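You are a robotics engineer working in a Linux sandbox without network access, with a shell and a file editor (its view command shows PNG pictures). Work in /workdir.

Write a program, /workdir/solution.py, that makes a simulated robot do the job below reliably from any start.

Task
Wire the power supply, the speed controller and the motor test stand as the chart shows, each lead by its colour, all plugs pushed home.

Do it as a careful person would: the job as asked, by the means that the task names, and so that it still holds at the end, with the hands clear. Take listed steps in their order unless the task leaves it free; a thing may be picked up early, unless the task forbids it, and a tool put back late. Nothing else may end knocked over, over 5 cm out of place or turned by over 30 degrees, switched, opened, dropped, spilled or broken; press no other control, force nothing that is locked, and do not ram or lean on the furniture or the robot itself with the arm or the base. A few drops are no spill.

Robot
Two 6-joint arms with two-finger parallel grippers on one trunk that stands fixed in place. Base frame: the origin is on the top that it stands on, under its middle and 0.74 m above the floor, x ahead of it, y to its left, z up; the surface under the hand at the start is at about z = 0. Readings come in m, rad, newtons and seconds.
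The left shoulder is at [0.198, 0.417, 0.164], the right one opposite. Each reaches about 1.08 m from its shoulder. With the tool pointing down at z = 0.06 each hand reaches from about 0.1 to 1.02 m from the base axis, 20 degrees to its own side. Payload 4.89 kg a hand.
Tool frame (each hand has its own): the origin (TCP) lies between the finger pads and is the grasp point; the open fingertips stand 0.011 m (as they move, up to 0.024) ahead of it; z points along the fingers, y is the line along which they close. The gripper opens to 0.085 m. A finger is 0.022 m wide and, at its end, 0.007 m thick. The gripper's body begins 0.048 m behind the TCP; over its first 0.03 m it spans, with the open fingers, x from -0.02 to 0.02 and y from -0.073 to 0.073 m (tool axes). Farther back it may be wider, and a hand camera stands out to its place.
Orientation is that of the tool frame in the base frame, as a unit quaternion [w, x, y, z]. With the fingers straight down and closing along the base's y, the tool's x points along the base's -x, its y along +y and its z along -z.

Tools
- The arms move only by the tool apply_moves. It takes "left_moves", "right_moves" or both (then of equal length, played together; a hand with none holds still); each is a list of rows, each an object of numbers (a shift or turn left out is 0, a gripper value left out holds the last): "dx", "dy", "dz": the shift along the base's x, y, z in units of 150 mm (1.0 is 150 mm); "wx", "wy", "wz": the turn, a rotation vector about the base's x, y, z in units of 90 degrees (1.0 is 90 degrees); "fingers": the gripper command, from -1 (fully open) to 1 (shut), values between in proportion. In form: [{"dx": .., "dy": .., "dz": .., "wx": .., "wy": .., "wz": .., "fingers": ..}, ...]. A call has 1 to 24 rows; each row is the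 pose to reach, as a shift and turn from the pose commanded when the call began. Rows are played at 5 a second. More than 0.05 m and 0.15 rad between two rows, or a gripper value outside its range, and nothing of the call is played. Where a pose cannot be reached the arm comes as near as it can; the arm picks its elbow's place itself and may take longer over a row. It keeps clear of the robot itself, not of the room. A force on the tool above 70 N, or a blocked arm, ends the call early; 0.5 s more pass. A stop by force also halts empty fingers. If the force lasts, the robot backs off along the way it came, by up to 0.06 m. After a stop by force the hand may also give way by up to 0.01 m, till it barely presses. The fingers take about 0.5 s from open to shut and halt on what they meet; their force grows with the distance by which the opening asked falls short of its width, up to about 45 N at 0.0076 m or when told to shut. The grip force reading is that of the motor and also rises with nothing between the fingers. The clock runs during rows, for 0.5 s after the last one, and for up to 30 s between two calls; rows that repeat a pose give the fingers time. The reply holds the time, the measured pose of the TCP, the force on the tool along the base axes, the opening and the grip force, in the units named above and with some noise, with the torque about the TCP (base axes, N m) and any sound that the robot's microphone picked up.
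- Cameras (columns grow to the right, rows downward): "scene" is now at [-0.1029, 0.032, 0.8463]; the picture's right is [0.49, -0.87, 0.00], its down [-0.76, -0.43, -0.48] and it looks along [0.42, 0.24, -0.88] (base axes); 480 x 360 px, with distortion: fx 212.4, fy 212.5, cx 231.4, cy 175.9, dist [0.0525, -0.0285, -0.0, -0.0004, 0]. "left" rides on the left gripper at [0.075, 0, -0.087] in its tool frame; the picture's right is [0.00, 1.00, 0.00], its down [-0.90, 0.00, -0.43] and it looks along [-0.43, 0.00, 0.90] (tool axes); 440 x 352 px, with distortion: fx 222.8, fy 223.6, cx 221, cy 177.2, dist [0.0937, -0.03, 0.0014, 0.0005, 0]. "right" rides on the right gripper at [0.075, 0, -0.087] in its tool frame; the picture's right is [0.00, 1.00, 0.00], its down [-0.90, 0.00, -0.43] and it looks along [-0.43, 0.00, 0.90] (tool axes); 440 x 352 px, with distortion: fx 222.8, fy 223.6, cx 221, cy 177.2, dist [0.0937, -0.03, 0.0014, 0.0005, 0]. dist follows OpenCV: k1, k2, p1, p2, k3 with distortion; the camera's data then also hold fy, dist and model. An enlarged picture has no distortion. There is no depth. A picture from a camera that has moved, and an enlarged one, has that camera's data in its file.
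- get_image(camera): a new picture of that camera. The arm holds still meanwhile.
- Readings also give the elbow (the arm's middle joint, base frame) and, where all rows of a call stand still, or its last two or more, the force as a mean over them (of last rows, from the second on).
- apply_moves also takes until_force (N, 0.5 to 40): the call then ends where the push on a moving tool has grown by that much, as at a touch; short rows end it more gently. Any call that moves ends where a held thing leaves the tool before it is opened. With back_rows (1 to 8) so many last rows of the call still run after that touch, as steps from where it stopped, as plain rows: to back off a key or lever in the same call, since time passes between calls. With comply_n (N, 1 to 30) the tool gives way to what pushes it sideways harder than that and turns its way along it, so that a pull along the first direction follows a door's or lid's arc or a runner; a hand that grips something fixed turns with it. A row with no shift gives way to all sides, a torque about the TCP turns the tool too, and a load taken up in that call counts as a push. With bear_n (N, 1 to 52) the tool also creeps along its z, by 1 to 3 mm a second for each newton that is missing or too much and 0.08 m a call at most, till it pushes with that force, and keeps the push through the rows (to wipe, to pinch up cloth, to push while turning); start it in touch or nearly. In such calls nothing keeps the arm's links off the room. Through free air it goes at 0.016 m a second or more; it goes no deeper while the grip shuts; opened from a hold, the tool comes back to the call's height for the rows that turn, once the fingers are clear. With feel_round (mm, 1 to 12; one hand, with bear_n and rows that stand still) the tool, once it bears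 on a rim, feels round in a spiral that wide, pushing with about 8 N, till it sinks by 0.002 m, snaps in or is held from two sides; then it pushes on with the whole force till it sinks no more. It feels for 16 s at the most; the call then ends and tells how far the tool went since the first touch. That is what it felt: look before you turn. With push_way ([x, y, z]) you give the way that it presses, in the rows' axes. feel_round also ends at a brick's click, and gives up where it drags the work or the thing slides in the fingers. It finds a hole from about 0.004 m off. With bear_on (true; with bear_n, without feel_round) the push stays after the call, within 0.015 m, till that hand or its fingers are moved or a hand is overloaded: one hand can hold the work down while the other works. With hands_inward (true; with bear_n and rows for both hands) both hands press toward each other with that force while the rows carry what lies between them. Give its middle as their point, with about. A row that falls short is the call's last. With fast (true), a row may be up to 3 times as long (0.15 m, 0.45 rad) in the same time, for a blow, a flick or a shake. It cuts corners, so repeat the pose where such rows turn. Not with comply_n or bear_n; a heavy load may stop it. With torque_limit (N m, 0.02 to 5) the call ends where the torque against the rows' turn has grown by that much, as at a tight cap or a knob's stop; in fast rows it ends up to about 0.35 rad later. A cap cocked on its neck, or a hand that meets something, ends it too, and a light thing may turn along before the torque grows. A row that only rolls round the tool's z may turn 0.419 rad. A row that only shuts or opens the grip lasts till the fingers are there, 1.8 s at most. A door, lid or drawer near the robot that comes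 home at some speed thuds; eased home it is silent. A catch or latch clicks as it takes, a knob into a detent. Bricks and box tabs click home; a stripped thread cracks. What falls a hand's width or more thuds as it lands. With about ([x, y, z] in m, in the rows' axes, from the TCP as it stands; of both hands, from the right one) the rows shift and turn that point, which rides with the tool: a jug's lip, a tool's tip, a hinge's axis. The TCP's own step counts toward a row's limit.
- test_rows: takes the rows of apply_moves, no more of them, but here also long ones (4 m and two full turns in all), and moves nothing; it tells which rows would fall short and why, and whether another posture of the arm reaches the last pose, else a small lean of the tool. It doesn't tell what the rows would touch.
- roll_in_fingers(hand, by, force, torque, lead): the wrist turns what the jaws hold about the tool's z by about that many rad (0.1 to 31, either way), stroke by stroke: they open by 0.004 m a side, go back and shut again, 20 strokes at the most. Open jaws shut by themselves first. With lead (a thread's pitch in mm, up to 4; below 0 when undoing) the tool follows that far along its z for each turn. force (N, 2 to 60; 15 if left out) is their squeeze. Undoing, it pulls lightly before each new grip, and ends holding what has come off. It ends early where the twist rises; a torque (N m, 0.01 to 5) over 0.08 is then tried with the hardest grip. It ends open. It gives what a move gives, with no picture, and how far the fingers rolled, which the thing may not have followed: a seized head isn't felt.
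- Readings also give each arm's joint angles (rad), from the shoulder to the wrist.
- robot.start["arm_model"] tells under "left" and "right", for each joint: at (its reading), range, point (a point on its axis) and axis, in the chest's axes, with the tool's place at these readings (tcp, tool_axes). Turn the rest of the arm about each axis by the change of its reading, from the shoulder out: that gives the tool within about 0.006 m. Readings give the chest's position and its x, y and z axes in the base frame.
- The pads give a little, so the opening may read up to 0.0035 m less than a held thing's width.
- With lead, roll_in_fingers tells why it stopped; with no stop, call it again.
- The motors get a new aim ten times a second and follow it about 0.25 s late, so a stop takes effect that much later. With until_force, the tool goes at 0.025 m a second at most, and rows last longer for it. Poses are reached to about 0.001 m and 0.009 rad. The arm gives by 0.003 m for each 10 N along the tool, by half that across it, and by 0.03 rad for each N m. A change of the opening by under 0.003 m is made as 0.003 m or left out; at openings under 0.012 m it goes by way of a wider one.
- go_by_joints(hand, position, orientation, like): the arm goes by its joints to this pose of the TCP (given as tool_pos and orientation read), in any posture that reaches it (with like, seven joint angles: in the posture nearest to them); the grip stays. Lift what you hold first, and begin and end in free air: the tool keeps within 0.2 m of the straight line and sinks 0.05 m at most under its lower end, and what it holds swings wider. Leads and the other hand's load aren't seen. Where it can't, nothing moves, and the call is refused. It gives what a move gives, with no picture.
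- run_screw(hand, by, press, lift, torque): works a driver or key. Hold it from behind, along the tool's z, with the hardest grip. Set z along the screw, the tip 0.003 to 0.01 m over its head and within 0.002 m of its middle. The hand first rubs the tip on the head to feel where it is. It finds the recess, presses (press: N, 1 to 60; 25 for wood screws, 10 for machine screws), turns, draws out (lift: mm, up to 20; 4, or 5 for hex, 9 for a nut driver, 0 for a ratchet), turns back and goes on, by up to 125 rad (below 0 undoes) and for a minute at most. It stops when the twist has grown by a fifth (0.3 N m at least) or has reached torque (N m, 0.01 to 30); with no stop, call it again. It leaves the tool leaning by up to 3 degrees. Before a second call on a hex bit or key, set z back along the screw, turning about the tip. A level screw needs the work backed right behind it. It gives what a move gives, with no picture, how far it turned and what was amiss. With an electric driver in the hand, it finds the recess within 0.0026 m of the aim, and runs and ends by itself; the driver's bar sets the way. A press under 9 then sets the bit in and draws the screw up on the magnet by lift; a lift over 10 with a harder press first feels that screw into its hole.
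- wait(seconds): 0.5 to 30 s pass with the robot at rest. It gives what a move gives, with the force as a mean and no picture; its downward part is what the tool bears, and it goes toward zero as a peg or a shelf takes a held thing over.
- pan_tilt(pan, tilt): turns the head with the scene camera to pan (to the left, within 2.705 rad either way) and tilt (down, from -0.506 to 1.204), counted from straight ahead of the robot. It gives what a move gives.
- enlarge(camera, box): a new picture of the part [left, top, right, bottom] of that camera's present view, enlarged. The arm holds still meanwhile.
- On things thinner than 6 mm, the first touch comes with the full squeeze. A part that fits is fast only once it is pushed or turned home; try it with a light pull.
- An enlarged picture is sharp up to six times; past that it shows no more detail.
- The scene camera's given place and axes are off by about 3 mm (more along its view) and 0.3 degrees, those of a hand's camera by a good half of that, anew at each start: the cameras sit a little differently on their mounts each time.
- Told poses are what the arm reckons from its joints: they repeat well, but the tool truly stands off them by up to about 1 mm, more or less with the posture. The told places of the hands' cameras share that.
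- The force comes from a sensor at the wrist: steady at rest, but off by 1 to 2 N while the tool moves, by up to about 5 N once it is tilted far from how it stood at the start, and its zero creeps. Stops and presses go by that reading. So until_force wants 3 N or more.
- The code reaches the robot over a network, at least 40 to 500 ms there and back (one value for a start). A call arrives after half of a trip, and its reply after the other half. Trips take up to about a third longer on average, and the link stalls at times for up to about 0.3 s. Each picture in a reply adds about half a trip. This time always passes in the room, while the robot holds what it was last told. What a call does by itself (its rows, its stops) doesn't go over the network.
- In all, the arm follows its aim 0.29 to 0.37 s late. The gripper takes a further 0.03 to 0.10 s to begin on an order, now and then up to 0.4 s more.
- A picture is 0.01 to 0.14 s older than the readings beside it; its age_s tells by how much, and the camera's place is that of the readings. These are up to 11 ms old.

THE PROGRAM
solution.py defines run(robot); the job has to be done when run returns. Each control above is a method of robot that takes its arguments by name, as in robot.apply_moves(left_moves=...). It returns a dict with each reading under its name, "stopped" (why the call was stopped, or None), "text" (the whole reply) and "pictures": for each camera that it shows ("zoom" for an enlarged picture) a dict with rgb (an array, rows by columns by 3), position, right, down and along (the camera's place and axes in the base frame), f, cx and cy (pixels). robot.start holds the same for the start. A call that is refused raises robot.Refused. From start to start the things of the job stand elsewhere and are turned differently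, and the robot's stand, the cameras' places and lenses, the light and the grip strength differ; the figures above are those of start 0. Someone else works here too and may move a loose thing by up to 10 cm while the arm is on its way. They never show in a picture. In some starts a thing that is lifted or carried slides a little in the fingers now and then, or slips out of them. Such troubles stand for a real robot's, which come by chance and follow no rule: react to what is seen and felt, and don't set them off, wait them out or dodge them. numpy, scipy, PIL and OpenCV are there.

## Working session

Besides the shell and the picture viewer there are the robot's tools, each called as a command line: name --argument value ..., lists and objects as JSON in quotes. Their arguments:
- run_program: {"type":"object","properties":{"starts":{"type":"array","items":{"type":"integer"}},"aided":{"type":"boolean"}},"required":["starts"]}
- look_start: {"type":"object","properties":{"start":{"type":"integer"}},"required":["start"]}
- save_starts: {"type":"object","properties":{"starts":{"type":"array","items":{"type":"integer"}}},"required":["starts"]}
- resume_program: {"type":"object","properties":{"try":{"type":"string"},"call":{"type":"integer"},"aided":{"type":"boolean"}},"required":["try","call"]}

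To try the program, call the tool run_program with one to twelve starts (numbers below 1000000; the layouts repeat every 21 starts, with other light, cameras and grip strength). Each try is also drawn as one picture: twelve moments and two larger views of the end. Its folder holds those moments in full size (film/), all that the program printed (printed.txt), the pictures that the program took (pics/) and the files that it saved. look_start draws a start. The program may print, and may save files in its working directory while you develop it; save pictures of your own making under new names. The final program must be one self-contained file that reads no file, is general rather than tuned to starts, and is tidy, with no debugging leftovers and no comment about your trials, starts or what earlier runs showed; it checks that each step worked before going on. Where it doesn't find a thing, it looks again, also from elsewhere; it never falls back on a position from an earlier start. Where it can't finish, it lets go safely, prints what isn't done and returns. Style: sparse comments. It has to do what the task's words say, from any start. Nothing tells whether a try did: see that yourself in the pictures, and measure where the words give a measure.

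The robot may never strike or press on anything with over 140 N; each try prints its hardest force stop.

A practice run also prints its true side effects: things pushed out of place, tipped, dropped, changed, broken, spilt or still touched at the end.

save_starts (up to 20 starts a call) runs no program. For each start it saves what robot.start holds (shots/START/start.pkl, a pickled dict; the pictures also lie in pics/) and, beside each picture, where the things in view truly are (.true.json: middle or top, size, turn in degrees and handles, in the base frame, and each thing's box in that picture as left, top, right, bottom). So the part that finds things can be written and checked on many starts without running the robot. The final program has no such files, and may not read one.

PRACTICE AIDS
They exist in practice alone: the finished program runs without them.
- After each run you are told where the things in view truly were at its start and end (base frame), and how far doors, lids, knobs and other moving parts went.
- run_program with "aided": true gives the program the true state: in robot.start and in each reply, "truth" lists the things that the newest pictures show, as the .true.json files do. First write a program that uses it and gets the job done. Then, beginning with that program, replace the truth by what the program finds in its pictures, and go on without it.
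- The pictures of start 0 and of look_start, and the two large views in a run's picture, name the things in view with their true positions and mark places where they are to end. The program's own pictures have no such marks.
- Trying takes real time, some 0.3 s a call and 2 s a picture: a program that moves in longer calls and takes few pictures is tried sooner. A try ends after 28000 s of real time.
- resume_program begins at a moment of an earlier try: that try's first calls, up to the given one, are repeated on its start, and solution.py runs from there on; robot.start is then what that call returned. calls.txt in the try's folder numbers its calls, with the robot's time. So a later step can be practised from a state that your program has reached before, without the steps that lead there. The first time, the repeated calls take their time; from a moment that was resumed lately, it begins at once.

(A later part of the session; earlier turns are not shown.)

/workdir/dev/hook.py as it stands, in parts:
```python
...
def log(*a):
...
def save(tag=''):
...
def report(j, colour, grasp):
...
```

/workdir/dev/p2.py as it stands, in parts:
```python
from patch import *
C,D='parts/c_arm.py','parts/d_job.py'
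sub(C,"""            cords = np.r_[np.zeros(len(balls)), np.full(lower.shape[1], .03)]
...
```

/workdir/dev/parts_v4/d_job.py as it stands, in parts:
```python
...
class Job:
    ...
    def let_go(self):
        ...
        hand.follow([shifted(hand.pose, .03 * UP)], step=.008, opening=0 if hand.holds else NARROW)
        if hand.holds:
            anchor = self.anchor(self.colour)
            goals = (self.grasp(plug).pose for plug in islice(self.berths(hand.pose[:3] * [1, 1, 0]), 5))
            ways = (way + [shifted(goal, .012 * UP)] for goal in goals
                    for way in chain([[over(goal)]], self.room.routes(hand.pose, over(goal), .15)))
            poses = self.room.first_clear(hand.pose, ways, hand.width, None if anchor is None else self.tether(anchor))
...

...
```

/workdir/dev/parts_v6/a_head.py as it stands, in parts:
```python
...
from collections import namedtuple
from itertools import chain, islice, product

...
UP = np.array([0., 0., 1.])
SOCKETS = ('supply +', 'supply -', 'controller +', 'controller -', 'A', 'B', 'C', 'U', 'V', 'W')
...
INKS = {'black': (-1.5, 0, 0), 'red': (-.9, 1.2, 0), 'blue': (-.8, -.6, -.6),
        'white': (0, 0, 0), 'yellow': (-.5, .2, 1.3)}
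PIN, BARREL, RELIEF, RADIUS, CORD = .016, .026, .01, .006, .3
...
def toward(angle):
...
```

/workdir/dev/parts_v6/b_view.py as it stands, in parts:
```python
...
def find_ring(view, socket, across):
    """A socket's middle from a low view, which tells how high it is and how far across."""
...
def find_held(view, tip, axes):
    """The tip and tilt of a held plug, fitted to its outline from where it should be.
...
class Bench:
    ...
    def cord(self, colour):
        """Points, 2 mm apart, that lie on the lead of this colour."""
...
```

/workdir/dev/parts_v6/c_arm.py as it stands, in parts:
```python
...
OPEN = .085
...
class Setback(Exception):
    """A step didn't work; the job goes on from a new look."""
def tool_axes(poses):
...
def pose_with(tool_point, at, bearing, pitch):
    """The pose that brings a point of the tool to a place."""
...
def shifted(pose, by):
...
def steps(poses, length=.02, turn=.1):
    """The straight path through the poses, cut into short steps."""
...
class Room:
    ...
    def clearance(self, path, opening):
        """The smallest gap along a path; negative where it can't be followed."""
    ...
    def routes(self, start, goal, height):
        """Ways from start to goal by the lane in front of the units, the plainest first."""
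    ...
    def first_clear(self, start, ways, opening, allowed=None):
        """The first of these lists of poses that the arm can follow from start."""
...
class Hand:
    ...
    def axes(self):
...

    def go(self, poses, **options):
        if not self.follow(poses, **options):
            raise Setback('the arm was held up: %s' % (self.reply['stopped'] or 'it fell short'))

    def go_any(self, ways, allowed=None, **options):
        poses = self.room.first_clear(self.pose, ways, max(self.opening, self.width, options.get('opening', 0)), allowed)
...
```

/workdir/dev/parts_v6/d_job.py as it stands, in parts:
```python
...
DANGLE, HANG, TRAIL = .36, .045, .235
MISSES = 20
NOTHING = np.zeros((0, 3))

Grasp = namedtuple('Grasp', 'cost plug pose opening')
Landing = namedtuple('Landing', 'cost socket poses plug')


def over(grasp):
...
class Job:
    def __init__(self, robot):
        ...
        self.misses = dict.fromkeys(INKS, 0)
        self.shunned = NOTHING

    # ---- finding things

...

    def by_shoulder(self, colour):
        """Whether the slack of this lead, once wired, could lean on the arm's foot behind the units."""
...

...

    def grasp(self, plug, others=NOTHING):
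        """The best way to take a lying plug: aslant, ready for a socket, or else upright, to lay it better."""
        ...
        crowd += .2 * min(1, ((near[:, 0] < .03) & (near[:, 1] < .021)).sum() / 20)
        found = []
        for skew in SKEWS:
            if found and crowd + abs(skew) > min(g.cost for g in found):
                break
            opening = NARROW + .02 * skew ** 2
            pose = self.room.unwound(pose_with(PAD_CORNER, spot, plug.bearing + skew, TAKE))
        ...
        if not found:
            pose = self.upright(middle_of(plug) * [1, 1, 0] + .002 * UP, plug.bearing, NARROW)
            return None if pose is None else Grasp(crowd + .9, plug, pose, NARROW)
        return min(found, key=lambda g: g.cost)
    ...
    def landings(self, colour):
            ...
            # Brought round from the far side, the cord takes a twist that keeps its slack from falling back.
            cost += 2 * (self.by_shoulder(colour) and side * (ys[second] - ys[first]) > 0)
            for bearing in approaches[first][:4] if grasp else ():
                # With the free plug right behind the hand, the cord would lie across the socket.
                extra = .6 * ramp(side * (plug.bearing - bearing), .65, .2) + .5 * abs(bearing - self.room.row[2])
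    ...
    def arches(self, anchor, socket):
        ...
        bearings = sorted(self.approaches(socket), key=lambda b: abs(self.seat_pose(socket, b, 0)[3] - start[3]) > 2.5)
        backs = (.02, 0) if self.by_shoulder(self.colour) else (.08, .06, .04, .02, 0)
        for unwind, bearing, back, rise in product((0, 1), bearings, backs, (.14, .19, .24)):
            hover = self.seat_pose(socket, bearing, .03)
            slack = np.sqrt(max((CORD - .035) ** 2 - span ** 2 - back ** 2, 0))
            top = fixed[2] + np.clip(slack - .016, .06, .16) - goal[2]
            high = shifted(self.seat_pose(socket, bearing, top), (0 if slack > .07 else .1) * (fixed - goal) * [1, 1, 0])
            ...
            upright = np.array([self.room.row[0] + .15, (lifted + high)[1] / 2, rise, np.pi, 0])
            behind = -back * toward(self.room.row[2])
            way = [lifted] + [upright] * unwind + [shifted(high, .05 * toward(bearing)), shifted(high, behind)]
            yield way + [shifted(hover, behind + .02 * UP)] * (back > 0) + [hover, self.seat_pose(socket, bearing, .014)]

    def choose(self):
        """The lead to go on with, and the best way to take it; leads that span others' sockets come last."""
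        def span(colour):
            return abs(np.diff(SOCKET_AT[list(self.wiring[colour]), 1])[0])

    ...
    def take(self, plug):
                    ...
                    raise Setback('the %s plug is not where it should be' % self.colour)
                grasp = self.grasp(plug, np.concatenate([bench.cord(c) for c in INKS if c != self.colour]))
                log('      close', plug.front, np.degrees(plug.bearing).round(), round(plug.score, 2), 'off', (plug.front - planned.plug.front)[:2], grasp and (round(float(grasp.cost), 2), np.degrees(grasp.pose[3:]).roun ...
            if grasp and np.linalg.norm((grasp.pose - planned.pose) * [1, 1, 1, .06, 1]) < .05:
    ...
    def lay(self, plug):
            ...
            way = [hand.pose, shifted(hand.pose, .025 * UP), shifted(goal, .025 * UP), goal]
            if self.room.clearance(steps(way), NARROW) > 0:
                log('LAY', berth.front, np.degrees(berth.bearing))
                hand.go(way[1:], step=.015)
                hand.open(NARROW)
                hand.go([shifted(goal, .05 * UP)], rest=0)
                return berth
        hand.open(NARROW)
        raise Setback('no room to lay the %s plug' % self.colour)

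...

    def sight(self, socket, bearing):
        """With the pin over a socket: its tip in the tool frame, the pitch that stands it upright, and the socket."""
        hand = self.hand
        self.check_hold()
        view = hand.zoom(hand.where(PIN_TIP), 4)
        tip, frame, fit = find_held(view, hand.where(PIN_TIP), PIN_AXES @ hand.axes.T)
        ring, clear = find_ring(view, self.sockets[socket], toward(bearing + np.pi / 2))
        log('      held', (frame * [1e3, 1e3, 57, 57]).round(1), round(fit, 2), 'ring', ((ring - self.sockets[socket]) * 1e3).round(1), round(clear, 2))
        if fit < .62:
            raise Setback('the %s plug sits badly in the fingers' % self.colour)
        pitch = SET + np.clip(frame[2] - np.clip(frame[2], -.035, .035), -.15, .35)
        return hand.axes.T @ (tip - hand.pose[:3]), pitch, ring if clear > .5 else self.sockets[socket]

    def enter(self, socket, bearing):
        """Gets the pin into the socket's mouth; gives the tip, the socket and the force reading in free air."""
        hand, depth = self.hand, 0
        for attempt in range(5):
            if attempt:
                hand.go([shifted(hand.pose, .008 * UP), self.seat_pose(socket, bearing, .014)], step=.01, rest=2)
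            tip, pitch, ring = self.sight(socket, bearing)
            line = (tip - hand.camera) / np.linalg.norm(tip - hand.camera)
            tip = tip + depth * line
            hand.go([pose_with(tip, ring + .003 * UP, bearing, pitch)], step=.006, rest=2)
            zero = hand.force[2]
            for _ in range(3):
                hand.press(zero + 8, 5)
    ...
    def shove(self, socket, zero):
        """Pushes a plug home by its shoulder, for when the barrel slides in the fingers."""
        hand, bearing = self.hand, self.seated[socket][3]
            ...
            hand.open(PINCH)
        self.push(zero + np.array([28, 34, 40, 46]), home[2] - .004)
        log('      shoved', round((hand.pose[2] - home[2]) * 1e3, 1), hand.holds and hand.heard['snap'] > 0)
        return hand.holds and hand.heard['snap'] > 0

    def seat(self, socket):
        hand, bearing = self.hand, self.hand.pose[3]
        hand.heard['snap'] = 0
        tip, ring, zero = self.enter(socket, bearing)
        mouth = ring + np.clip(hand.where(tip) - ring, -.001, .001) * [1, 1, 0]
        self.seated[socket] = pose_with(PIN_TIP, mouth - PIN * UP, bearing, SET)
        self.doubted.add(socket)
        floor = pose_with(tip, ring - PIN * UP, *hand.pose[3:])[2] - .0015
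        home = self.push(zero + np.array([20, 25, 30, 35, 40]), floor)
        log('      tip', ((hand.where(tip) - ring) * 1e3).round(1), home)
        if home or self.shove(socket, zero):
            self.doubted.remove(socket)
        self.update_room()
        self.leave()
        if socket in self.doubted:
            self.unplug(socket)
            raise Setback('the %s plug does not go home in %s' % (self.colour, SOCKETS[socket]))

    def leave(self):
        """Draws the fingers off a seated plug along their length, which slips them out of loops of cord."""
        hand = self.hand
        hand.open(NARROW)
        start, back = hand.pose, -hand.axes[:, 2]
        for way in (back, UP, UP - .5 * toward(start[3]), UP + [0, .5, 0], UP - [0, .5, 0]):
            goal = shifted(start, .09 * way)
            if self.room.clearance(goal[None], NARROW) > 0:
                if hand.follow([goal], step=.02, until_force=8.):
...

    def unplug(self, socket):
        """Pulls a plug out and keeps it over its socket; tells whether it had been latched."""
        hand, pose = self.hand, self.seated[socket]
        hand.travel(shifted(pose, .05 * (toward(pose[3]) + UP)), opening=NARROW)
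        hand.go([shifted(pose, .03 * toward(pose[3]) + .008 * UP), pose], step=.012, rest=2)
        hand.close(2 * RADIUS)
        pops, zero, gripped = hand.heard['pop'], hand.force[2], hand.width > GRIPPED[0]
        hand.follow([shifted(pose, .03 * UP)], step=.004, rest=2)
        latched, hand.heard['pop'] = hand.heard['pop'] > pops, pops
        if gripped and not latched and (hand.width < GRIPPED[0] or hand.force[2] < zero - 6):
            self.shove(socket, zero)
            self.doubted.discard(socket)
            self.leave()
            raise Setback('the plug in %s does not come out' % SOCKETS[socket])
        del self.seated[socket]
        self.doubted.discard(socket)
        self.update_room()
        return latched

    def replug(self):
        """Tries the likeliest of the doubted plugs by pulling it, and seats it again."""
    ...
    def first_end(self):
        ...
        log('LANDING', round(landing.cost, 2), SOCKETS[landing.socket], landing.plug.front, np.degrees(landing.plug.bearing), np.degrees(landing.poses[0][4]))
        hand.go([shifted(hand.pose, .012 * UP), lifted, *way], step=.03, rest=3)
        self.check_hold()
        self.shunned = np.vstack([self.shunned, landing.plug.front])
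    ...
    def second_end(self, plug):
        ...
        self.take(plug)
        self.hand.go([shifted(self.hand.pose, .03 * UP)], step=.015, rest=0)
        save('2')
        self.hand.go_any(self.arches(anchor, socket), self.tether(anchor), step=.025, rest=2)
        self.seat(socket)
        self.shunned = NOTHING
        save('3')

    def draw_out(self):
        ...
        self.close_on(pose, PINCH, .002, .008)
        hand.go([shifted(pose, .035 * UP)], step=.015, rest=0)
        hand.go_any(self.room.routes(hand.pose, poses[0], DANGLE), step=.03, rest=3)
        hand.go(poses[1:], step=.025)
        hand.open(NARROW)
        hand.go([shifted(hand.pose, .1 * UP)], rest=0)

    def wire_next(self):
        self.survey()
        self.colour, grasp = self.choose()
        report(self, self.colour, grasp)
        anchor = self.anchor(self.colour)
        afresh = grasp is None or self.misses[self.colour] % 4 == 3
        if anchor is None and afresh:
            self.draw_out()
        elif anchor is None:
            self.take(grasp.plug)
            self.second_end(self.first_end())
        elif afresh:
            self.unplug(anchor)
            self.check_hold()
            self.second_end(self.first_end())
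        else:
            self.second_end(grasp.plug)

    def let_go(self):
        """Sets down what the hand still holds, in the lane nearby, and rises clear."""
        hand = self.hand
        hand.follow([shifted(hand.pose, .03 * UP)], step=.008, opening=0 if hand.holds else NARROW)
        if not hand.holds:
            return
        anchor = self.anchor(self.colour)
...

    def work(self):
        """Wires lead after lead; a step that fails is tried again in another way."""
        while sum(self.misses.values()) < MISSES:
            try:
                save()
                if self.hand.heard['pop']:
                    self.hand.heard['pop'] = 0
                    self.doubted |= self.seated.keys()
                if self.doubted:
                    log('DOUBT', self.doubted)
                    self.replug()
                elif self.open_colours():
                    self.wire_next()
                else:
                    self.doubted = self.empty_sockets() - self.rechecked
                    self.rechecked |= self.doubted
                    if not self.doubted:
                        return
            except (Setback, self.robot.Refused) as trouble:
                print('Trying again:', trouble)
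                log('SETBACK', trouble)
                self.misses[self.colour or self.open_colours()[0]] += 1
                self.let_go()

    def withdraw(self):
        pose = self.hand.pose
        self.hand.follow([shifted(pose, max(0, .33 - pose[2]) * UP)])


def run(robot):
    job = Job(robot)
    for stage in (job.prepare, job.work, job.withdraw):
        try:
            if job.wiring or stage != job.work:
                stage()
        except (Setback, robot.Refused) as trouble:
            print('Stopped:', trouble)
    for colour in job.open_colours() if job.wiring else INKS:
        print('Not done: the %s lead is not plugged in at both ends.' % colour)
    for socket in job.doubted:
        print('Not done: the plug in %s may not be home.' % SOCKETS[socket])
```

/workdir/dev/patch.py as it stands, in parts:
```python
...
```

```bash
cd /workdir/dev; cat > e1.py <<'EOF'
from patch import *
C='parts/c_arm.py';D='parts/d_job.py'
method(C,'follow','''
    def follow(self, poses, step=.04, opening=None, rest=1, snag=None):
        """Goes through the poses; False if the arm was stopped or fell short.

        With a snag force it goes slowly, and returns a little the way it came when something holds it back.
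        """
        if opening is not None:
            self.opening = opening
        corners = [self.pose, *map(self.room.unwound, poses)]
        path = steps(corners, step, min(.135, step * 5))
        for part in np.array_split(path, len(path) // (24 - rest) + 1):
            part = np.concatenate([part, np.repeat(part[-1:], rest, 0)])
            turns = Rotation.from_matrix(tool_axes(part) @ self.axes.T).as_rotvec()
            self.play(part[:, :3] - self.reply['left_tool_pos'], turns, **({'until_force': snag} if snag else {}))
            if self.reply['stopped'] or np.linalg.norm(self.pose[:3] - part[-1, :3]) > .022:
                if snag:
                    self.retrace(np.vstack([corners[0], steps(corners, .012)]))
                return False
        return True

    def retrace(self, path):
        here = np.linalg.norm((path - self.pose) * [1, 1, 1, .1, .1], axis=1).argmin()
        log('SNAG', self.reply['stopped'])
        self.follow(path[here::-1][:14], step=.02)
''')
method(C,'go','''
    def go(self, poses, **options):
        if not self.follow(poses, **options):
            raise Setback('the arm was held up')
''')
sub(D,"MISSES = 20\n","SNAG = 12.\nROUNDS = 32\n",
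"Landing = namedtuple('Landing', 'cost socket poses plug')\n","Landing = namedtuple('Landing', 'cost socket poses plug')\nSighting = namedtuple('Sighting', 'tip pitch ring clear')\n",
"        self.shunned = NOTHING\n\n    # ---- finding","        self.shunned, self.tried = NOTHING, NOTHING\n\n    # ---- finding",
"    def by_shoulder(self",'''    def spanned(self, socket):
        """Whether a lead that is already wired passes this socket."""
        return any(a < socket < b and a in self.seated and b in self.seated for a, b in self.wiring.values())

    def by_shoulder(self''',
"def grasp(self, plug, others=NOTHING):","def grasp(self, plug, others=NOTHING, least=NARROW):",
"opening = NARROW + .02 * skew ** 2","opening = least + .02 * skew ** 2",
"""+ .002 * UP, plug.bearing, NARROW)
            return None if pose is None else Grasp(crowd + .9, plug, pose, NARROW)""",
"""+ .002 * UP, plug.bearing, least)
            return None if pose is None else Grasp(crowd + .9, plug, pose, least)""",
"""        found = []
        for skew in SKEWS:""","""        crowd += (np.linalg.norm(self.tried - plug.front, axis=1) < .012).sum()
        found = []
        for skew in SKEWS:""",
"""side * (ys[second] - ys[first]) > 0)
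""","""side * (ys[second] - ys[first]) > 0)
            cost += .3 * self.spanned(second)
""",
'''            behind = -back * toward(self.room.row[2])
            way = [lifted] + [upright] * unwind + [shifted(high, .05 * toward(bearing)), shifted(high, behind)]
            yield way + [shifted(hover, behind + .02 * UP)] * (back > 0) + [hover, self.seat_pose(socket, bearing, .014)]
''','''            behind = -back * toward(self.room.row[2])
            way = [lifted] + [upright] * unwind + [shifted(high, .05 * toward(bearing))]
            if back > 0:
                way += [shifted(high, behind), shifted(hover, behind + .02 * UP), hover]
            else:
                way += [shifted(high, behind), shifted(hover, behind - .016 * UP)]
            yield way + [self.seat_pose(socket, bearing, .014)]
''',
"""        backs = (.02, 0) if self.by_shoulder(self.colour) else (.08, .06, .04, .02, 0)
""","""        backs = (.02, 0) if self.by_shoulder(self.colour) else (.08, .06, .04, .02, 0)
        if self.spanned(socket):
            # Coming from behind, the pin would pull the other lead's cord onto the socket.
            backs = (-.03, -.015, 0)
""",
"""                grasp = self.grasp(plug, np.concatenate([bench.cord(c) for c in INKS if c != self.colour]))
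""","""                others = np.concatenate([bench.cord(c) for c in INKS if c != self.colour])
                grasp = self.grasp(plug, others) or self.grasp(plug, others, PINCH)
""",
"""                hand.go(way[1:], step=.015)
                hand.open(NARROW)
                hand.go([shifted(goal, .05 * UP)], rest=0)
                return berth
        hand.open(NARROW)
""","""                hand.go(way[1:], step=.015, snag=SNAG)
                self.leave(.05)
                return berth
""",
"if self.room.clearance(steps(way), NARROW) > 0:\n                log('LAY'","if self.room.clearance(steps(way), max(hand.width, PINCH)) > 0:\n                log('LAY'",
)
method(D,'sight','''
    def sight(self, socket, bearing):
        """With the pin over a socket: its tip in the tool frame, the pitch that stands it upright, and the socket."""
        hand = self.hand
        self.check_hold()
        view = hand.zoom(hand.where(PIN_TIP), 4)
        tip, frame, fit = find_held(view, hand.where(PIN_TIP), PIN_AXES @ hand.axes.T)
        ring, clear = find_ring(view, self.sockets[socket], toward(bearing + np.pi / 2))
        log('      held', (frame * [1e3, 1e3, 57, 57]).round(1), round(fit, 2), 'ring', ((ring - self.sockets[socket]) * 1e3).round(1), round(clear, 2))
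        if fit < .62:
            raise Setback('the %s plug sits badly in the fingers' % self.colour)
        pitch = SET + np.clip(frame[2] - np.clip(frame[2], -.035, .035), -.15, .35)
        return Sighting(hand.axes.T @ (tip - hand.pose[:3]), pitch,
                        ring if clear > .5 else self.sockets[socket], clear > .68)

    def sweep(self, socket, bearing, seen):
        """Draws the pin low across a socket, from the front, which pushes cords off it."""
        ahead = toward(self.room.row[2])
        ways = ([pose_with(seen.tip, seen.ring + x * ahead + z * UP, bearing, seen.pitch)
                 for x, z in ((0, rise), (front, rise), (front, .002), (-back, .002), (-back, .004))]
                + [self.seat_pose(socket, bearing, .014)]
                for back, front, rise in product((.034, .024, .014), (.022, .012), (.05, .014)))
        log('SWEEP', SOCKETS[socket])
        self.hand.go_any(ways, self.tether(), step=.012, rest=2, snag=SNAG)
''')
method(D,'enter','''
    def enter(self, socket, bearing, seen):
        """Gets the pin into the socket's mouth; gives the tip, the socket and the force reading in free air."""
        hand, depth = self.hand, 0
        for attempt in range(5):
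            if attempt:
                hand.go([shifted(hand.pose, .008 * UP), self.seat_pose(socket, bearing, .014)], step=.01, rest=2)
                seen = self.sight(socket, bearing)
            line = (seen.tip - hand.camera) / np.linalg.norm(seen.tip - hand.camera)
            tip, ring = seen.tip + depth * line, seen.ring
            hand.go([pose_with(tip, ring + .003 * UP, bearing, seen.pitch)], step=.006, rest=2)
            zero = hand.force[2]
            for force in (8, 9, 14):
                hand.press(zero + force, 5)
                sunk = (ring - hand.where(tip))[2]
                log('      tip', ((hand.where(tip) - ring) * 1e3).round(1), 'depth %.1f' % (depth * 1e3))
                if sunk > .0035 or (sunk < .0022 and hand.force[2] - zero > 4):
                    break
            if sunk <= .0035:
                # On the rim, the height of the touch tells how far along the line of sight the tip really is.
                depth += np.clip(sunk / (hand.axes @ line)[2], -.005, .005)
                if attempt:
                    hand.press(zero + 12, 3, feel_round=5)
            if (ring - hand.where(tip))[2] > .0035:
                return tip, ring, zero
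        raise Setback('the %s plug does not find %s' % (self.colour, SOCKETS[socket]))
''')
sub(D,'''        self.push(zero + np.array([28, 34, 40, 46]), home[2] - .004)
        log('      shoved', round((hand.pose[2] - home[2]) * 1e3, 1), hand.holds and hand.heard['snap'] > 0)
        return hand.holds and hand.heard['snap'] > 0
''','''        if hand.holds:
            self.push(zero + np.array([28, 34, 40, 46]), home[2] - .004)
        log('      shoved', round((hand.pose[2] - home[2]) * 1e3, 1), hand.holds and hand.heard['snap'] > 0)
        return hand.holds
''','''        """Pushes a plug home by its shoulder, for when the barrel slides in the fingers."""''',
'''        """Pushes a plug home by its shoulder, for when the barrel slides in the fingers; False if none is there."""''')
method(D,'seat','''
    def seat(self, socket):
        """Pushes the held plug home; if it won't go, sweeps the socket clear and tries once more."""
        hand, bearing = self.hand, self.hand.pose[3]
        for again in (False, True):
            seen = self.sight(socket, bearing)
            if again or not seen.clear:
                self.sweep(socket, bearing, seen)
                seen = self.sight(socket, bearing)
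            hand.heard['snap'] = 0
            tip, ring, zero = self.enter(socket, bearing, seen)
            mouth = ring + np.clip(hand.where(tip) - ring, -.001, .001) * [1, 1, 0]
            self.seated[socket] = pose_with(PIN_TIP, mouth - PIN * UP, bearing, SET)
            self.doubted.add(socket)
            floor = pose_with(tip, ring - PIN * UP, *hand.pose[3:])[2] - .0015
            home = self.push(zero + np.array([20, 25, 30, 35, 40]), floor)
            log('      tip', ((hand.where(tip) - ring) * 1e3).round(1), home)
            if home or (self.shove(socket, zero) and hand.heard['snap']):
                self.doubted.remove(socket)
            self.update_room()
            self.leave()
            if socket not in self.doubted:
                return
            self.unplug(socket)
        raise Setback('the %s plug does not go home in %s' % (self.colour, SOCKETS[socket]))
''')
method(D,'leave','''
    def leave(self, distance=.09):
        """Opens and draws the fingers back along their length, which slips them out of loops of cord."""
        hand = self.hand
        hand.open(max(hand.opening, NARROW))
        start, back = hand.pose, -hand.axes[:, 2]
        for way in (back, UP, UP + [.6, 0, 0], UP - [.5, 0, 0], UP + [0, .5, 0], UP - [0, .5, 0]):
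            goal = shifted(start, distance * way)
            if self.room.clearance(goal[None], NARROW) > 0 and hand.follow([goal], step=.02, snag=8.):
                return
        raise Setback('the fingers are caught in a cord')
''')
method(D,'unplug','''
    def unplug(self, socket):
        """Pulls a plug out and keeps it over its socket; tells whether it had been latched."""
        hand, pose = self.hand, self.seated[socket]
        hand.travel(shifted(pose, .05 * (toward(pose[3]) + UP)), opening=NARROW)
        hand.go([shifted(pose, .03 * toward(pose[3]) + .008 * UP), pose], step=.012, rest=2)
        hand.close(2 * RADIUS)
        pops, zero, gripped = hand.heard['pop'], hand.force[2], hand.width > GRIPPED[0]
        hand.follow([shifted(pose, .03 * UP)], step=.004, rest=2)
        latched, hand.heard['pop'] = hand.heard['pop'] > pops, pops
        stuck = gripped and not latched and (hand.width < GRIPPED[0] or hand.force[2] < zero - 6)
        stuck = stuck and self.shove(socket, zero)
        self.doubted.discard(socket)
        if stuck:
            self.leave()
            raise Setback('the plug in %s does not come out' % SOCKETS[socket])
        del self.seated[socket]
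        self.update_room()
        return latched
''')
method(D,'tether','''
    def tether(self):
        """Tells whether a path keeps the held plug within the cord's length of the lead's seated one."""
        anchor = self.anchor(self.colour)
        if anchor is None:
            return None

        def reach(path):
            ends = path[:, :3] + tool_axes(path) @ CORD_END
            return np.linalg.norm(ends - self.sockets[anchor] - (BARREL + RELIEF) * UP, axis=1).max()

        limit = max(CORD - .018, reach(self.hand.pose[None]) + .003)
        return lambda path: reach(path) < limit
''')
sub(D,'''        hand.go([shifted(hand.pose, .012 * UP), lifted, *way], step=.03, rest=3)
''','''        hand.go([lifted, way[0]], step=.03, rest=0, snag=SNAG)
        hand.go(way[1:], step=.03, rest=3)
''',
'''        self.hand.go([shifted(self.hand.pose, .03 * UP)], step=.015, rest=0)
        save('2')
        self.hand.go_any(self.arches(anchor, socket), self.tether(anchor), step=.025, rest=2)
        self.seat(socket)
        self.shunned = NOTHING
''','''        self.hand.go([shifted(self.hand.pose, .03 * UP)], step=.015, rest=0, snag=SNAG)
        save('2')
        self.hand.go_any(self.arches(anchor, socket), self.tether(), step=.025, rest=2, snag=SNAG)
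        self.seat(socket)
        self.shunned, self.tried = NOTHING, NOTHING
''',
'''        hand.go([shifted(pose, .035 * UP)], step=.015, rest=0)
        hand.go_any(self.room.routes(hand.pose, poses[0], DANGLE), step=.03, rest=3)
        hand.go(poses[1:], step=.025)
        hand.open(NARROW)
        hand.go([shifted(hand.pose, .1 * UP)], rest=0)
''','''        hand.go([shifted(pose, .035 * UP)], step=.015, rest=0, snag=SNAG)
        hand.go_any(self.room.routes(hand.pose, poses[0], DANGLE), step=.03, rest=3, snag=SNAG)
        hand.go(poses[1:], step=.025)
        self.leave()
''')
method(D,'wire_next','''
    def wire_next(self):
        self.survey()
        self.colour, grasp = self.choose()
        report(self, self.colour, grasp)
        anchor = self.anchor(self.colour)
        if grasp is None or self.misses[self.colour] % 3 == 2:
            if anchor is None:
                self.draw_out()
                self.misses[self.colour] = 0
                return
            self.unplug(anchor)
            self.check_hold()
            self.misses[self.colour] = 0
            self.second_end(self.first_end())
            return
        try:
            if anchor is None:
                self.take(grasp.plug)
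            self.second_end(self.first_end() if anchor is None else grasp.plug)
        except Setback:
            self.tried = np.vstack([self.tried, grasp.plug.front])
            raise
''')
method(D,'let_go','''
    def set_down(self):
        """Brings what the hand holds down to the lane nearby."""
        hand = self.hand
        hand.follow([shifted(hand.pose, .03 * UP)], step=.01, snag=SNAG)
        grasps = filter(None, map(self.grasp, islice(self.berths(hand.pose[:3] * [1, 1, 0]), 5)))
        plain = (np.r_[self.room.row[0] + lane, hand.pose[1], .045, bearing, 0]
                 for bearing, lane in product((hand.pose[3], np.pi), LANES[::2]))
        ways = (way + [shifted(goal, .012 * UP)] for goal in chain((g.pose for g in grasps if g.pose[4]), plain)
                for way in chain([[over(goal)]], self.room.routes(hand.pose, over(goal), .15)))
        for _ in range(3):
            poses = self.room.first_clear(hand.pose, ways, hand.width, self.tether())
            if poses is None or hand.follow(poses, step=.025, snag=SNAG) or not hand.holds:
                return

    def let_go(self):
        """Frees the hand after a setback."""
        hand = self.hand
        with suppress(Setback, self.robot.Refused):
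            if hand.holds and hand.pose[2] > .05:
                self.set_down()
        with suppress(Setback, self.robot.Refused):
            if hand.opening < OPEN:
                self.leave()
''')
method(D,'work','''
    def work(self):
        """Wires lead after lead; a step that fails is tried again in another way."""
        for _ in range(ROUNDS):
            try:
                save()
                if self.hand.heard['pop']:
                    self.hand.heard['pop'] = 0
                    self.doubted |= self.seated.keys()
                if self.doubted:
                    log('DOUBT', self.doubted)
                    self.replug()
                elif self.open_colours():
                    self.wire_next()
                else:
                    self.doubted = self.empty_sockets() - self.rechecked
                    self.rechecked |= self.doubted
                    if not self.doubted:
                        return
            except (Setback, self.robot.Refused) as trouble:
                print('Trying again:', trouble)
                log('SETBACK', trouble)
                self.misses[self.colour or self.open_colours()[0]] += 1
                self.let_go()
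        raise Setback('too many setbacks; the wiring has not been checked')
''')
sub('parts/a_head.py',"from itertools import","from contextlib import suppress\nfrom itertools import")
EOF
python3 e1.py && python3 build.py hook.py && cat t_plan.py | head -60
```

```text
1419 lines
from off import *
import time,sys
from t_dbg import why
g=load(*ALL);globals().update(g)
W={'black': (1, 3), 'red': (0, 2), 'blue': (5, 7), 'white': (6, 9), 'yellow': (4, 8)}
def at(j,pose):
    q=Rotation.from_matrix(tool_axes(pose)).as_quat();j.hand.reply={**j.hand.reply,'left_tool_pos':list(pose[:3]),'left_orientation':[q[3],*q[:3]]}
for k,d in pickle.load(open('cache.pkl','rb')).items():
    if len(sys.argv)>1 and str(k) not in sys.argv[1:]:continue
    j=Job(Fake());j.room.row=d['row'];j.room.chart=d['chart'];j.sockets=place(d['row'],SOCKET_AT);j.wiring=W;j.update_room()
    j.plugs={c:[Plug(*p) for p in P] for c,P in d['plugs'].items()};j.cords=dict(d['cords'])
    print('== start',k,'row',d['row'][1].round(2),'chart',d['chart'].round(2))
    while j.open_colours():
        t=time.time();c,gr=j.choose();s='%-6s grasp %s'%(c,'NONE' if gr is None else '%.2f'%gr.cost)
        if gr and not gr.pose[4]:
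            j.colour=c;b=next(j.berths(gr.plug.front),None);s+=' LAY %s'%(b and ((b.front-gr.plug.front)[:2].round(2),round(np.degrees(wrap(b.bearing-gr.plug.bearing)))),);gr=j.grasp(b)
        if gr is None:
            P=next(j.pinches(j.cords[c],j.other_leads(c),np.median(j.cords[c],0)),None);s+=' pinch %s'%(None if P is None else P.round(2))
        try:way,L=j.plan_landing(c,shifted(gr.pose,.035*UP) if gr else np.array([.38,j.room.row[1],.2,np.pi,0]))
        except Setback:print(s,'NO LANDING');j.seated.update(dict.fromkeys(W[c]));continue
        pl=L.plug
        s+=' way %d | %-12s b%4.0f land %.2f %s %4.0f turn %4.0f/%3.0f'%(len(way),SOCKETS[L.socket],np.degrees(L.poses[-1][3]),L.cost,(pl.front-[*d['row'][:2],0])[:2].round(2),np.degrees(pl.bearing),np.degrees(L.poses[0][3]),np.degrees(L.poses[0][4]))
        j.seated[L.socket]=None;j.update_room();j.colour=c;G=[j.grasp(pl,j.other_leads(c))];G=G if G[0].pose[4] else [j.grasp(next(j.berths(pl.front)))._replace(cost=9)];s2=sum(W[c])-L.socket
        at(j,shifted(G[0].pose,.03*UP));r=j.room.first_clear(j.hand.pose,j.arches(L.socket,s2),.012,j.tether(L.socket))
        s+=' | 2nd %.2f '%G[0].cost+('NO WAY' if r is None else 'b%4.0f back %.2f z %.2f %.2f'%(np.degrees(r[-1][3]),r[-1][0]-r[2][0],r[0][2],r[2][2]))
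        if r is None:
            T=j.tether(L.socket)
            for n,way in enumerate(j.arches(L.socket,s2)):
                if n in (0,12):
                    P=[j.room.unwound(p) for p in (j.hand.pose,*way)]
                    s+='\n     start %.3f '%j.room.clearance(P[0][None],.012)+str([(round(np.degrees(b[3])),why(j.room,steps([a,b]))) +(() if T(steps([a,b])) else ('TETHER',)) for a,b in zip(P,P[1:]) if j.room.clearance(steps([a,b]),.012)<.015 or not T(steps([a,b]))])
        j.seated[s2]=None;j.update_room();j.cords[c]=np.zeros((0,3));print(s,'%.1fs'%(time.time()-t))
```

```bash
cd /workdir/dev; sed -i 's/j.tether(L.socket)/j.tether()/g' t_plan.py; timeout 550 python3 t_plan.py 2>&1 | cut -c1-200
```

```text
== start 0 row 0.44 chart [0.48 0.49 0.  ]
red    grasp 0.00 way 3 | supply +     b 360 land 0.57 [0.13 0.09]  -51 turn  354/-45 | 2nd 0.40 b 360 back 0.08 z 0.14 0.26 0.7s
black  grasp 0.05 way 3 | supply -     b 360 land 0.32 [0.13 0.04]  -51 turn  354/-30 | 2nd 0.30 b 360 back 0.08 z 0.14 0.26 0.7s
blue   grasp 0.00 way 3 | U            b   0 land 0.45 [ 0.17 -0.39]  -39 turn    0/-15 | 2nd 0.70 b 360 back 0.06 z 0.14 0.24 1.1s
white  grasp 0.00 way 3 | C            b 350 land 0.58 [0.13 0.1 ]   51 turn  350/-45 | 2nd 0.70 b  30 back 0.08 z 0.14 0.19 0.8s
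yellow grasp 0.07 way 3 | V            b   0 land 0.65 [ 0.17 -0.44]  -39 turn    0/-30 | 2nd 0.70 b 360 back 0.06 z 0.14 0.14 1.2s
== start 10 row 0.29 chart [0.5  0.3  0.14]
red    grasp 0.00 way 3 | controller + b 360 land 0.68 [ 0.15 -0.08]  -45 turn  304/-30 | 2nd 0.70 b 360 back 0.02 z 0.14 0.24 0.6s
black  grasp 0.05 way 3 | controller - b 350 land 1.09 [ 0.14 -0.13]  -48 turn  297/-45 | 2nd 0.72 b 360 back -0.03 z 0.14 0.24 0.6s
blue   grasp 0.00 way 3 | U            b   0 land 0.17 [ 0.16 -0.06]   42 turn   50/-45 | 2nd 0.11 b  10 back 0.06 z 0.14 0.24 1.2s
white  grasp 0.03 way 3 | C            b   0 land 0.09 [0.14 0.09]   48 turn   74/-45 | 2nd 0.22 b  30 back 0.08 z 0.14 0.19 1.2s
yellow grasp 0.30 way 3 | V            b   0 land 0.09 [ 0.14 -0.09]   48 turn   43/-45 | 2nd 0.22 b  30 back 0.02 z 0.14 0.14 1.4s
== start 11 row 0.24 chart [0.45 0.27 0.03]
red    grasp 0.20 way 3 | controller + b 350 land 1.13 [ 0.12 -0.1 ]  -53 turn  297/-30 | 2nd 1.40 b 360 back 0.02 z 0.14 0.24 0.6s
black  grasp 0.40 way 3 | controller - b 340 land 1.47 [ 0.13 -0.14]  -51 turn  296/-30 | 2nd 1.30 b 360 back -0.03 z 0.14 0.24 0.6s
blue   grasp 0.00 way 3 | B            b   0 land 0.38 [0.13 0.14]   51 turn   62/-15 | 2nd 0.43 b   0 back 0.08 z 0.14 0.24 1.4s
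white  grasp 0.00 way 3 | C            b   0 land 0.04 [0.13 0.1 ]   51 turn   62/-30 | 2nd 0.20 b  30 back 0.08 z 0.14 0.19 1.2s
yellow grasp 0.05 way 3 | V            b   0 land 0.09 [ 0.14 -0.09]   48 turn   31/-45 | 2nd 0.22 b  10 back 0.06 z 0.14 0.14 1.4s
== start 12 row 0.14 chart [0.5  0.16 0.05]
blue   grasp 0.09 way 3 | U            b   0 land 0.20 [ 0.13 -0.03]   51 turn   19/-45 | 2nd 0.30 b   0 back 0.08 z 0.14 0.24 1.1s
red    grasp 0.30 way 3 | controller + b  10 land 0.29 [ 0.15 -0.08]  -45 turn   10/-45 | 2nd 0.47 b 360 back 0.02 z 0.14 0.24 0.7s
black  grasp 0.40 way 3 | controller - b   0 land 0.87 [ 0.16 -0.12]  -42 turn    0/-30 | 2nd 0.70 b 360 back -0.03 z 0.14 0.24 0.9s
white  grasp 0.00 way 3 | C            b   0 land 0.09 [0.14 0.09]   48 turn   50/-45 | 2nd 0.22 b  30 back 0.04 z 0.14 0.21 1.5s
yellow grasp 0.00 way 3 | V            b   0 land 0.13 [ 0.14 -0.09]   48 turn   12/-45 | 2nd 0.30 b   0 back 0.06 z 0.14 0.14 1.6s
== start 14 row 0.44 chart [0.45 0.3  0.02]
red    grasp 0.08 way 3 | supply +     b 360 land 0.53 [0.15 0.11]  -45 turn  360/-30 | 2nd 0.74 b 360 back 0.08 z 0.14 0.26 0.8s
black  grasp 0.26 way 3 | supply -     b 360 land 0.40 [0.13 0.04]  -51 turn  348/-45 | 2nd 0.53 b 360 back 0.08 z 0.14 0.26 0.8s
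blue   grasp 0.07 way 3 | U            b   0 land 0.53 [ 0.17 -0.39]  -39 turn    0/-15 | 2nd 0.69 b 360 back 0.06 z 0.14 0.24 1.1s
white  grasp 0.07 way 3 | C            b 350 land 0.60 [0.13 0.1 ]   51 turn  350/-45 | 2nd 0.72 b  30 back 0.08 z 0.14 0.19 0.9s
yellow grasp 0.20 way 3 | V            b   0 land 0.72 [ 0.17 -0.44]  -39 turn    0/  0 | 2nd 0.70 b 360 back 0.06 z 0.14 0.14 1.3s
== start 19 row 0.39 chart [0.5  0.35 0.17]
red    grasp 0.00 way 3 | supply +     b 360 land 0.22 [0.17 0.13]  -39 turn  354/-30 | 2nd 0.00 b 360 back 0.08 z 0.14 0.26 0.7s
blue   grasp 0.22 way 3 | U            b  10 land 0.66 [ 0.17 -0.39]  -39 turn   10/-45 | 2nd 0.70 b 350 back 0.06 z 0.14 0.24 1.2s
white  grasp 0.09 way 3 | C            b 330 land 0.68 [0.17 0.06]   39 turn  330/-45 | 2nd 0.50 b  30 back 0.08 z 0.14 0.19 0.9s
yellow grasp 0.00 way 3 | A            b 360 land 0.83 [0.14 0.18]   48 turn  360/-45 | 2nd 0.70 b   0 back -0.03 z 0.14 0.14 1.4s
black  grasp 0.90 LAY (array([ 0.04, -0.08]), 176) way 3 | controller - b 360 land 0.66 [ 0.13 -0.14]  -51 turn  310/-30 | 2nd 0.60 b 360 back -0.03 z 0.14 0.24 1.1s
== start 2 row 0.34 chart [0.47 0.25 0.11]
red    grasp 0.01 way 3 | controller + b 360 land 0.54 [ 0.13 -0.1 ]  -51 turn  317/-15 | 2nd 0.70 b 360 back 0.02 z 0.14 0.24 0.8s
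blue   grasp 0.06 way 3 | U            b   0 land 0.05 [ 0.14 -0.04]   48 turn   50/-30 | 2nd 0.05 b  30 back 0.00 z 0.14 0.24 1.2s
white  grasp 0.09 way 3 | C            b  10 land 0.40 [0.14 0.09]   48 turn   74/-30 | 2nd 0.52 b  30 back 0.08 z 0.14 0.19 1.1s
black  grasp 0.68 way 3 | controller - b 360 land 0.80 [ 0.13 -0.14]  -51 turn  310/-15 | 2nd 0.70 b 360 back -0.03 z 0.14 0.24 0.8s
yellow grasp NONE pinch None way 3 | A            b 350 land 0.88 [0.13 0.19]   51 turn  350/-45 | 2nd 0.70 b   0 back -0.03 z 0.14 0.14 1.5s
== start 3 row 0.39 chart [ 0.46  0.3  -0.14]
red    grasp 0.09 way 3 | supply +     b 360 land 0.24 [0.13 0.09]  -51 turn  348/-45 | 2nd 0.24 b 360 back 0.08 z 0.14 0.26 0.8s
blue   grasp 0.21 way 3 | B            b 350 land 0.73 [0.12 0.15]   53 turn  350/-45 | 2nd 0.70 b   0 back 0.08 z 0.14 0.24 1.1s
white  grasp 0.00 way 3 | C            b 330 land 0.68 [0.17 0.06]   39 turn  330/-15 | 2nd 0.50 b  30 back 0.08 z 0.14 0.19 1.0s
black  grasp 0.68 way 3 | controller - b 360 land 0.75 [ 0.14 -0.13]  -48 turn  310/-30 | 2nd 0.62 b 360 back -0.03 z 0.14 0.24 0.9s
yellow grasp NONE pinch [0.3  0.25 0.02 1.87 0.  ] way 3 | A            b 360 land 0.83 [0.14 0.18]   48 turn  360/-30 | 2nd 0.70 b   0 back -0.03 z 0.14 0.14 1.4s
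== start 4 row 0.44 chart [ 0.45  0.35 -0.08]
black  grasp 0.00 way 3 | supply -     b 360 land 0.48 [0.13 0.04]  -51 turn  348/-45 | 2nd 0.37 b 360 back 0.08 z 0.14 0.26 0.7s
red    grasp 0.35 way 3 | controller + b 360 land 0.51 [ 0.16 -0.07]  -42 turn  335/-15 | 2nd 0.48 b 360 back 0.08 z 0.14 0.23 0.9s
blue   grasp 0.00 way 3 | U            b   0 land 0.81 [ 0.17 -0.39]  -39 turn    0/  0 | 2nd 0.68 b 360 back 0.06 z 0.14 0.24 1.2s
white  grasp 0.00 way 3 | C            b 350 land 0.58 [0.13 0.1 ]   51 turn  350/-30 | 2nd 0.70 b  30 back 0.08 z 0.14 0.19 0.9s
yellow grasp 0.00 way 3 | A            b 360 land 0.82 [0.13 0.19]   51 turn  360/-30 | 2nd 0.72 b   0 back -0.03 z 0.14 0.14 1.2s
== start 5 row 0.44 chart [ 0.48  0.33 -0.24]
red    grasp 0.00 way 3 | supply +     b 360 land 0.30 [0.13 0.09]  -51 turn  354/-45 | 2nd 0.20 b 360 back 0.08 z 0.14 0.26 0.8s
black  grasp 0.75 way 3 | supply -     b 360 land 0.27 [0.13 0.04]  -51 turn  348/-45 | 2nd 0.22 b 360 back 0.08 z 0.14 0.26 0.8s
blue   grasp 0.00 way 3 | B            b 360 land 0.69 [0.14 0.13]   48 turn  360/-30 | 2nd 0.70 b   0 back 0.08 z 0.14 0.24 1.1s
white  grasp 0.00 way 3 | C            b 350 land 0.58 [0.13 0.1 ]   51 turn  350/-30 | 2nd 0.70 b  30 back 0.08 z 0.14 0.19 0.9s
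yellow grasp 0.32 way 3 | A            b 360 land 0.82 [0.13 0.19]   51 turn  360/-45 | 2nd 0.72 b   0 back -0.03 z 0.14 0.14 1.2s
== start 7 row 0.24 chart [0.46 0.3  0.09]
red    grasp 0.00 way 3 | controller + b 350 land 0.65 [ 0.13 -0.1 ]  -51 turn  297/-30 | 2nd 0.70 b 360 back 0.02 z 0.14 0.24 0.7s
black  grasp 0.30 way 3 | controller - b  30 land 1.01 [ 0.13 -0.14]  -51 turn   30/-45 | 2nd 0.60 b 360 back -0.03 z 0.14 0.24 0.7s
blue   grasp 0.00 way 3 | U            b   0 land 0.14 [ 0.15 -0.05]   45 turn   37/-45 | 2nd 0.20 b   0 back 0.08 z 0.14 0.24 1.4s
white  grasp 0.28 way 3 | C            b   0 land 0.04 [0.13 0.1 ]   51 turn   62/-30 | 2nd 0.20 b  30 back 0.08 z 0.14 0.19 1.4s
yellow grasp 0.19 way 3 | V            b   0 land 0.09 [ 0.14 -0.09]   48 turn   31/-45 | 2nd 0.22 b  10 back 0.06 z 0.14 0.14 1.5s
== start 8 row 0.04 chart [0.51 0.11 0.09]
red    grasp 0.00 way 3 | controller + b   0 land 0.60 [ 0.17 -0.06]  -39 turn    0/-30 | 2nd 1.27 b 350 back 0.06 z 0.14 0.24 0.9s
blue   grasp 0.45 way 3 | B            b   0 land 0.22 [0.17 0.11]   39 turn   25/-30 | 2nd 0.20 b   0 back 0.02 z 0.14 0.24 1.6s
white  grasp 0.07 way 3 | C            b   0 land 0.15 [0.15 0.08]   45 turn   25/-45 | 2nd 0.20 b  30 back 0.02 z 0.14 0.21 1.6s
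yellow grasp 0.00 way 3 | V            b   0 land 0.25 [ 0.13 -0.08]   51 turn    0/-45 | 2nd 0.50 b   0 back 0.06 z 0.14 0.14 1.6s
black  grasp 0.80 way 3 | controller - b   0 land 0.45 [0.16 0.23]   42 turn   43/-30 | 2nd 0.19 b  30 back -0.03 z 0.14 0.24 1.2s
```

```bash
cd /workdir/dev; cat > e2.py <<'EOF'
from patch import *
D='parts/d_job.py'
sub(D,"        if self.spanned(socket):\n            # Coming from behind, the pin would pull the other lead's cord onto the socket.\n",
"        if self.spanned(socket) or span > CORD - .05:\n            # Coming from behind, the pin would pull the other lead's cord onto the socket.\n")
method(D,'withdraw','''
    def withdraw(self):
        with suppress(Setback, self.robot.Refused):
            self.hand.go([shifted(self.hand.pose, max(0, .25 - self.hand.pose[2]) * UP)])
            if self.room.row is not None:
                self.look_from(place(self.room.row, np.array([.13, 0, .5])), 20, .3)
''')
method(D,'run','''
def run(robot):
    job = Job(robot)
    try:
        job.prepare()
        job.work()
    except (Setback, robot.Refused) as trouble:
        print('Stopped:', trouble)
    job.withdraw()
    for colour in job.open_colours() if job.wiring else INKS:
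        print('Not done: the %s lead is not plugged in at both ends.' % colour)
    for socket in job.doubted:
        print('Not done: the plug in %s may not be home.' % SOCKETS[socket])
''')
EOF
python3 e2.py && python3 build.py hook.py && python3 -m pyflakes /workdir/solution.py 2>/dev/null | head; tail -30 parts/d_job.py
```

```text
1421 lines
                    self.doubted = self.empty_sockets() - self.rechecked
                    self.rechecked |= self.doubted
                    if not self.doubted:
                        return
            except (Setback, self.robot.Refused) as trouble:
                print('Trying again:', trouble)
                log('SETBACK', trouble)
                self.misses[self.colour or self.open_colours()[0]] += 1
                self.let_go()
        raise Setback('too many setbacks; the wiring has not been checked')

    def withdraw(self):
        with suppress(Setback, self.robot.Refused):
            self.hand.go([shifted(self.hand.pose, max(0, .25 - self.hand.pose[2]) * UP)])
            if self.room.row is not None:
                self.look_from(place(self.room.row, np.array([.13, 0, .5])), 20, .3)


def run(robot):
    job = Job(robot)
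    try:
        job.prepare()
        job.work()
    except (Setback, robot.Refused) as trouble:
        print('Stopped:', trouble)
    job.withdraw()
    for colour in job.open_colours() if job.wiring else INKS:
        print('Not done: the %s lead is not plugged in at both ends.' % colour)
    for socket in job.doubted:
        print('Not done: the plug in %s may not be home.' % SOCKETS[socket])
```

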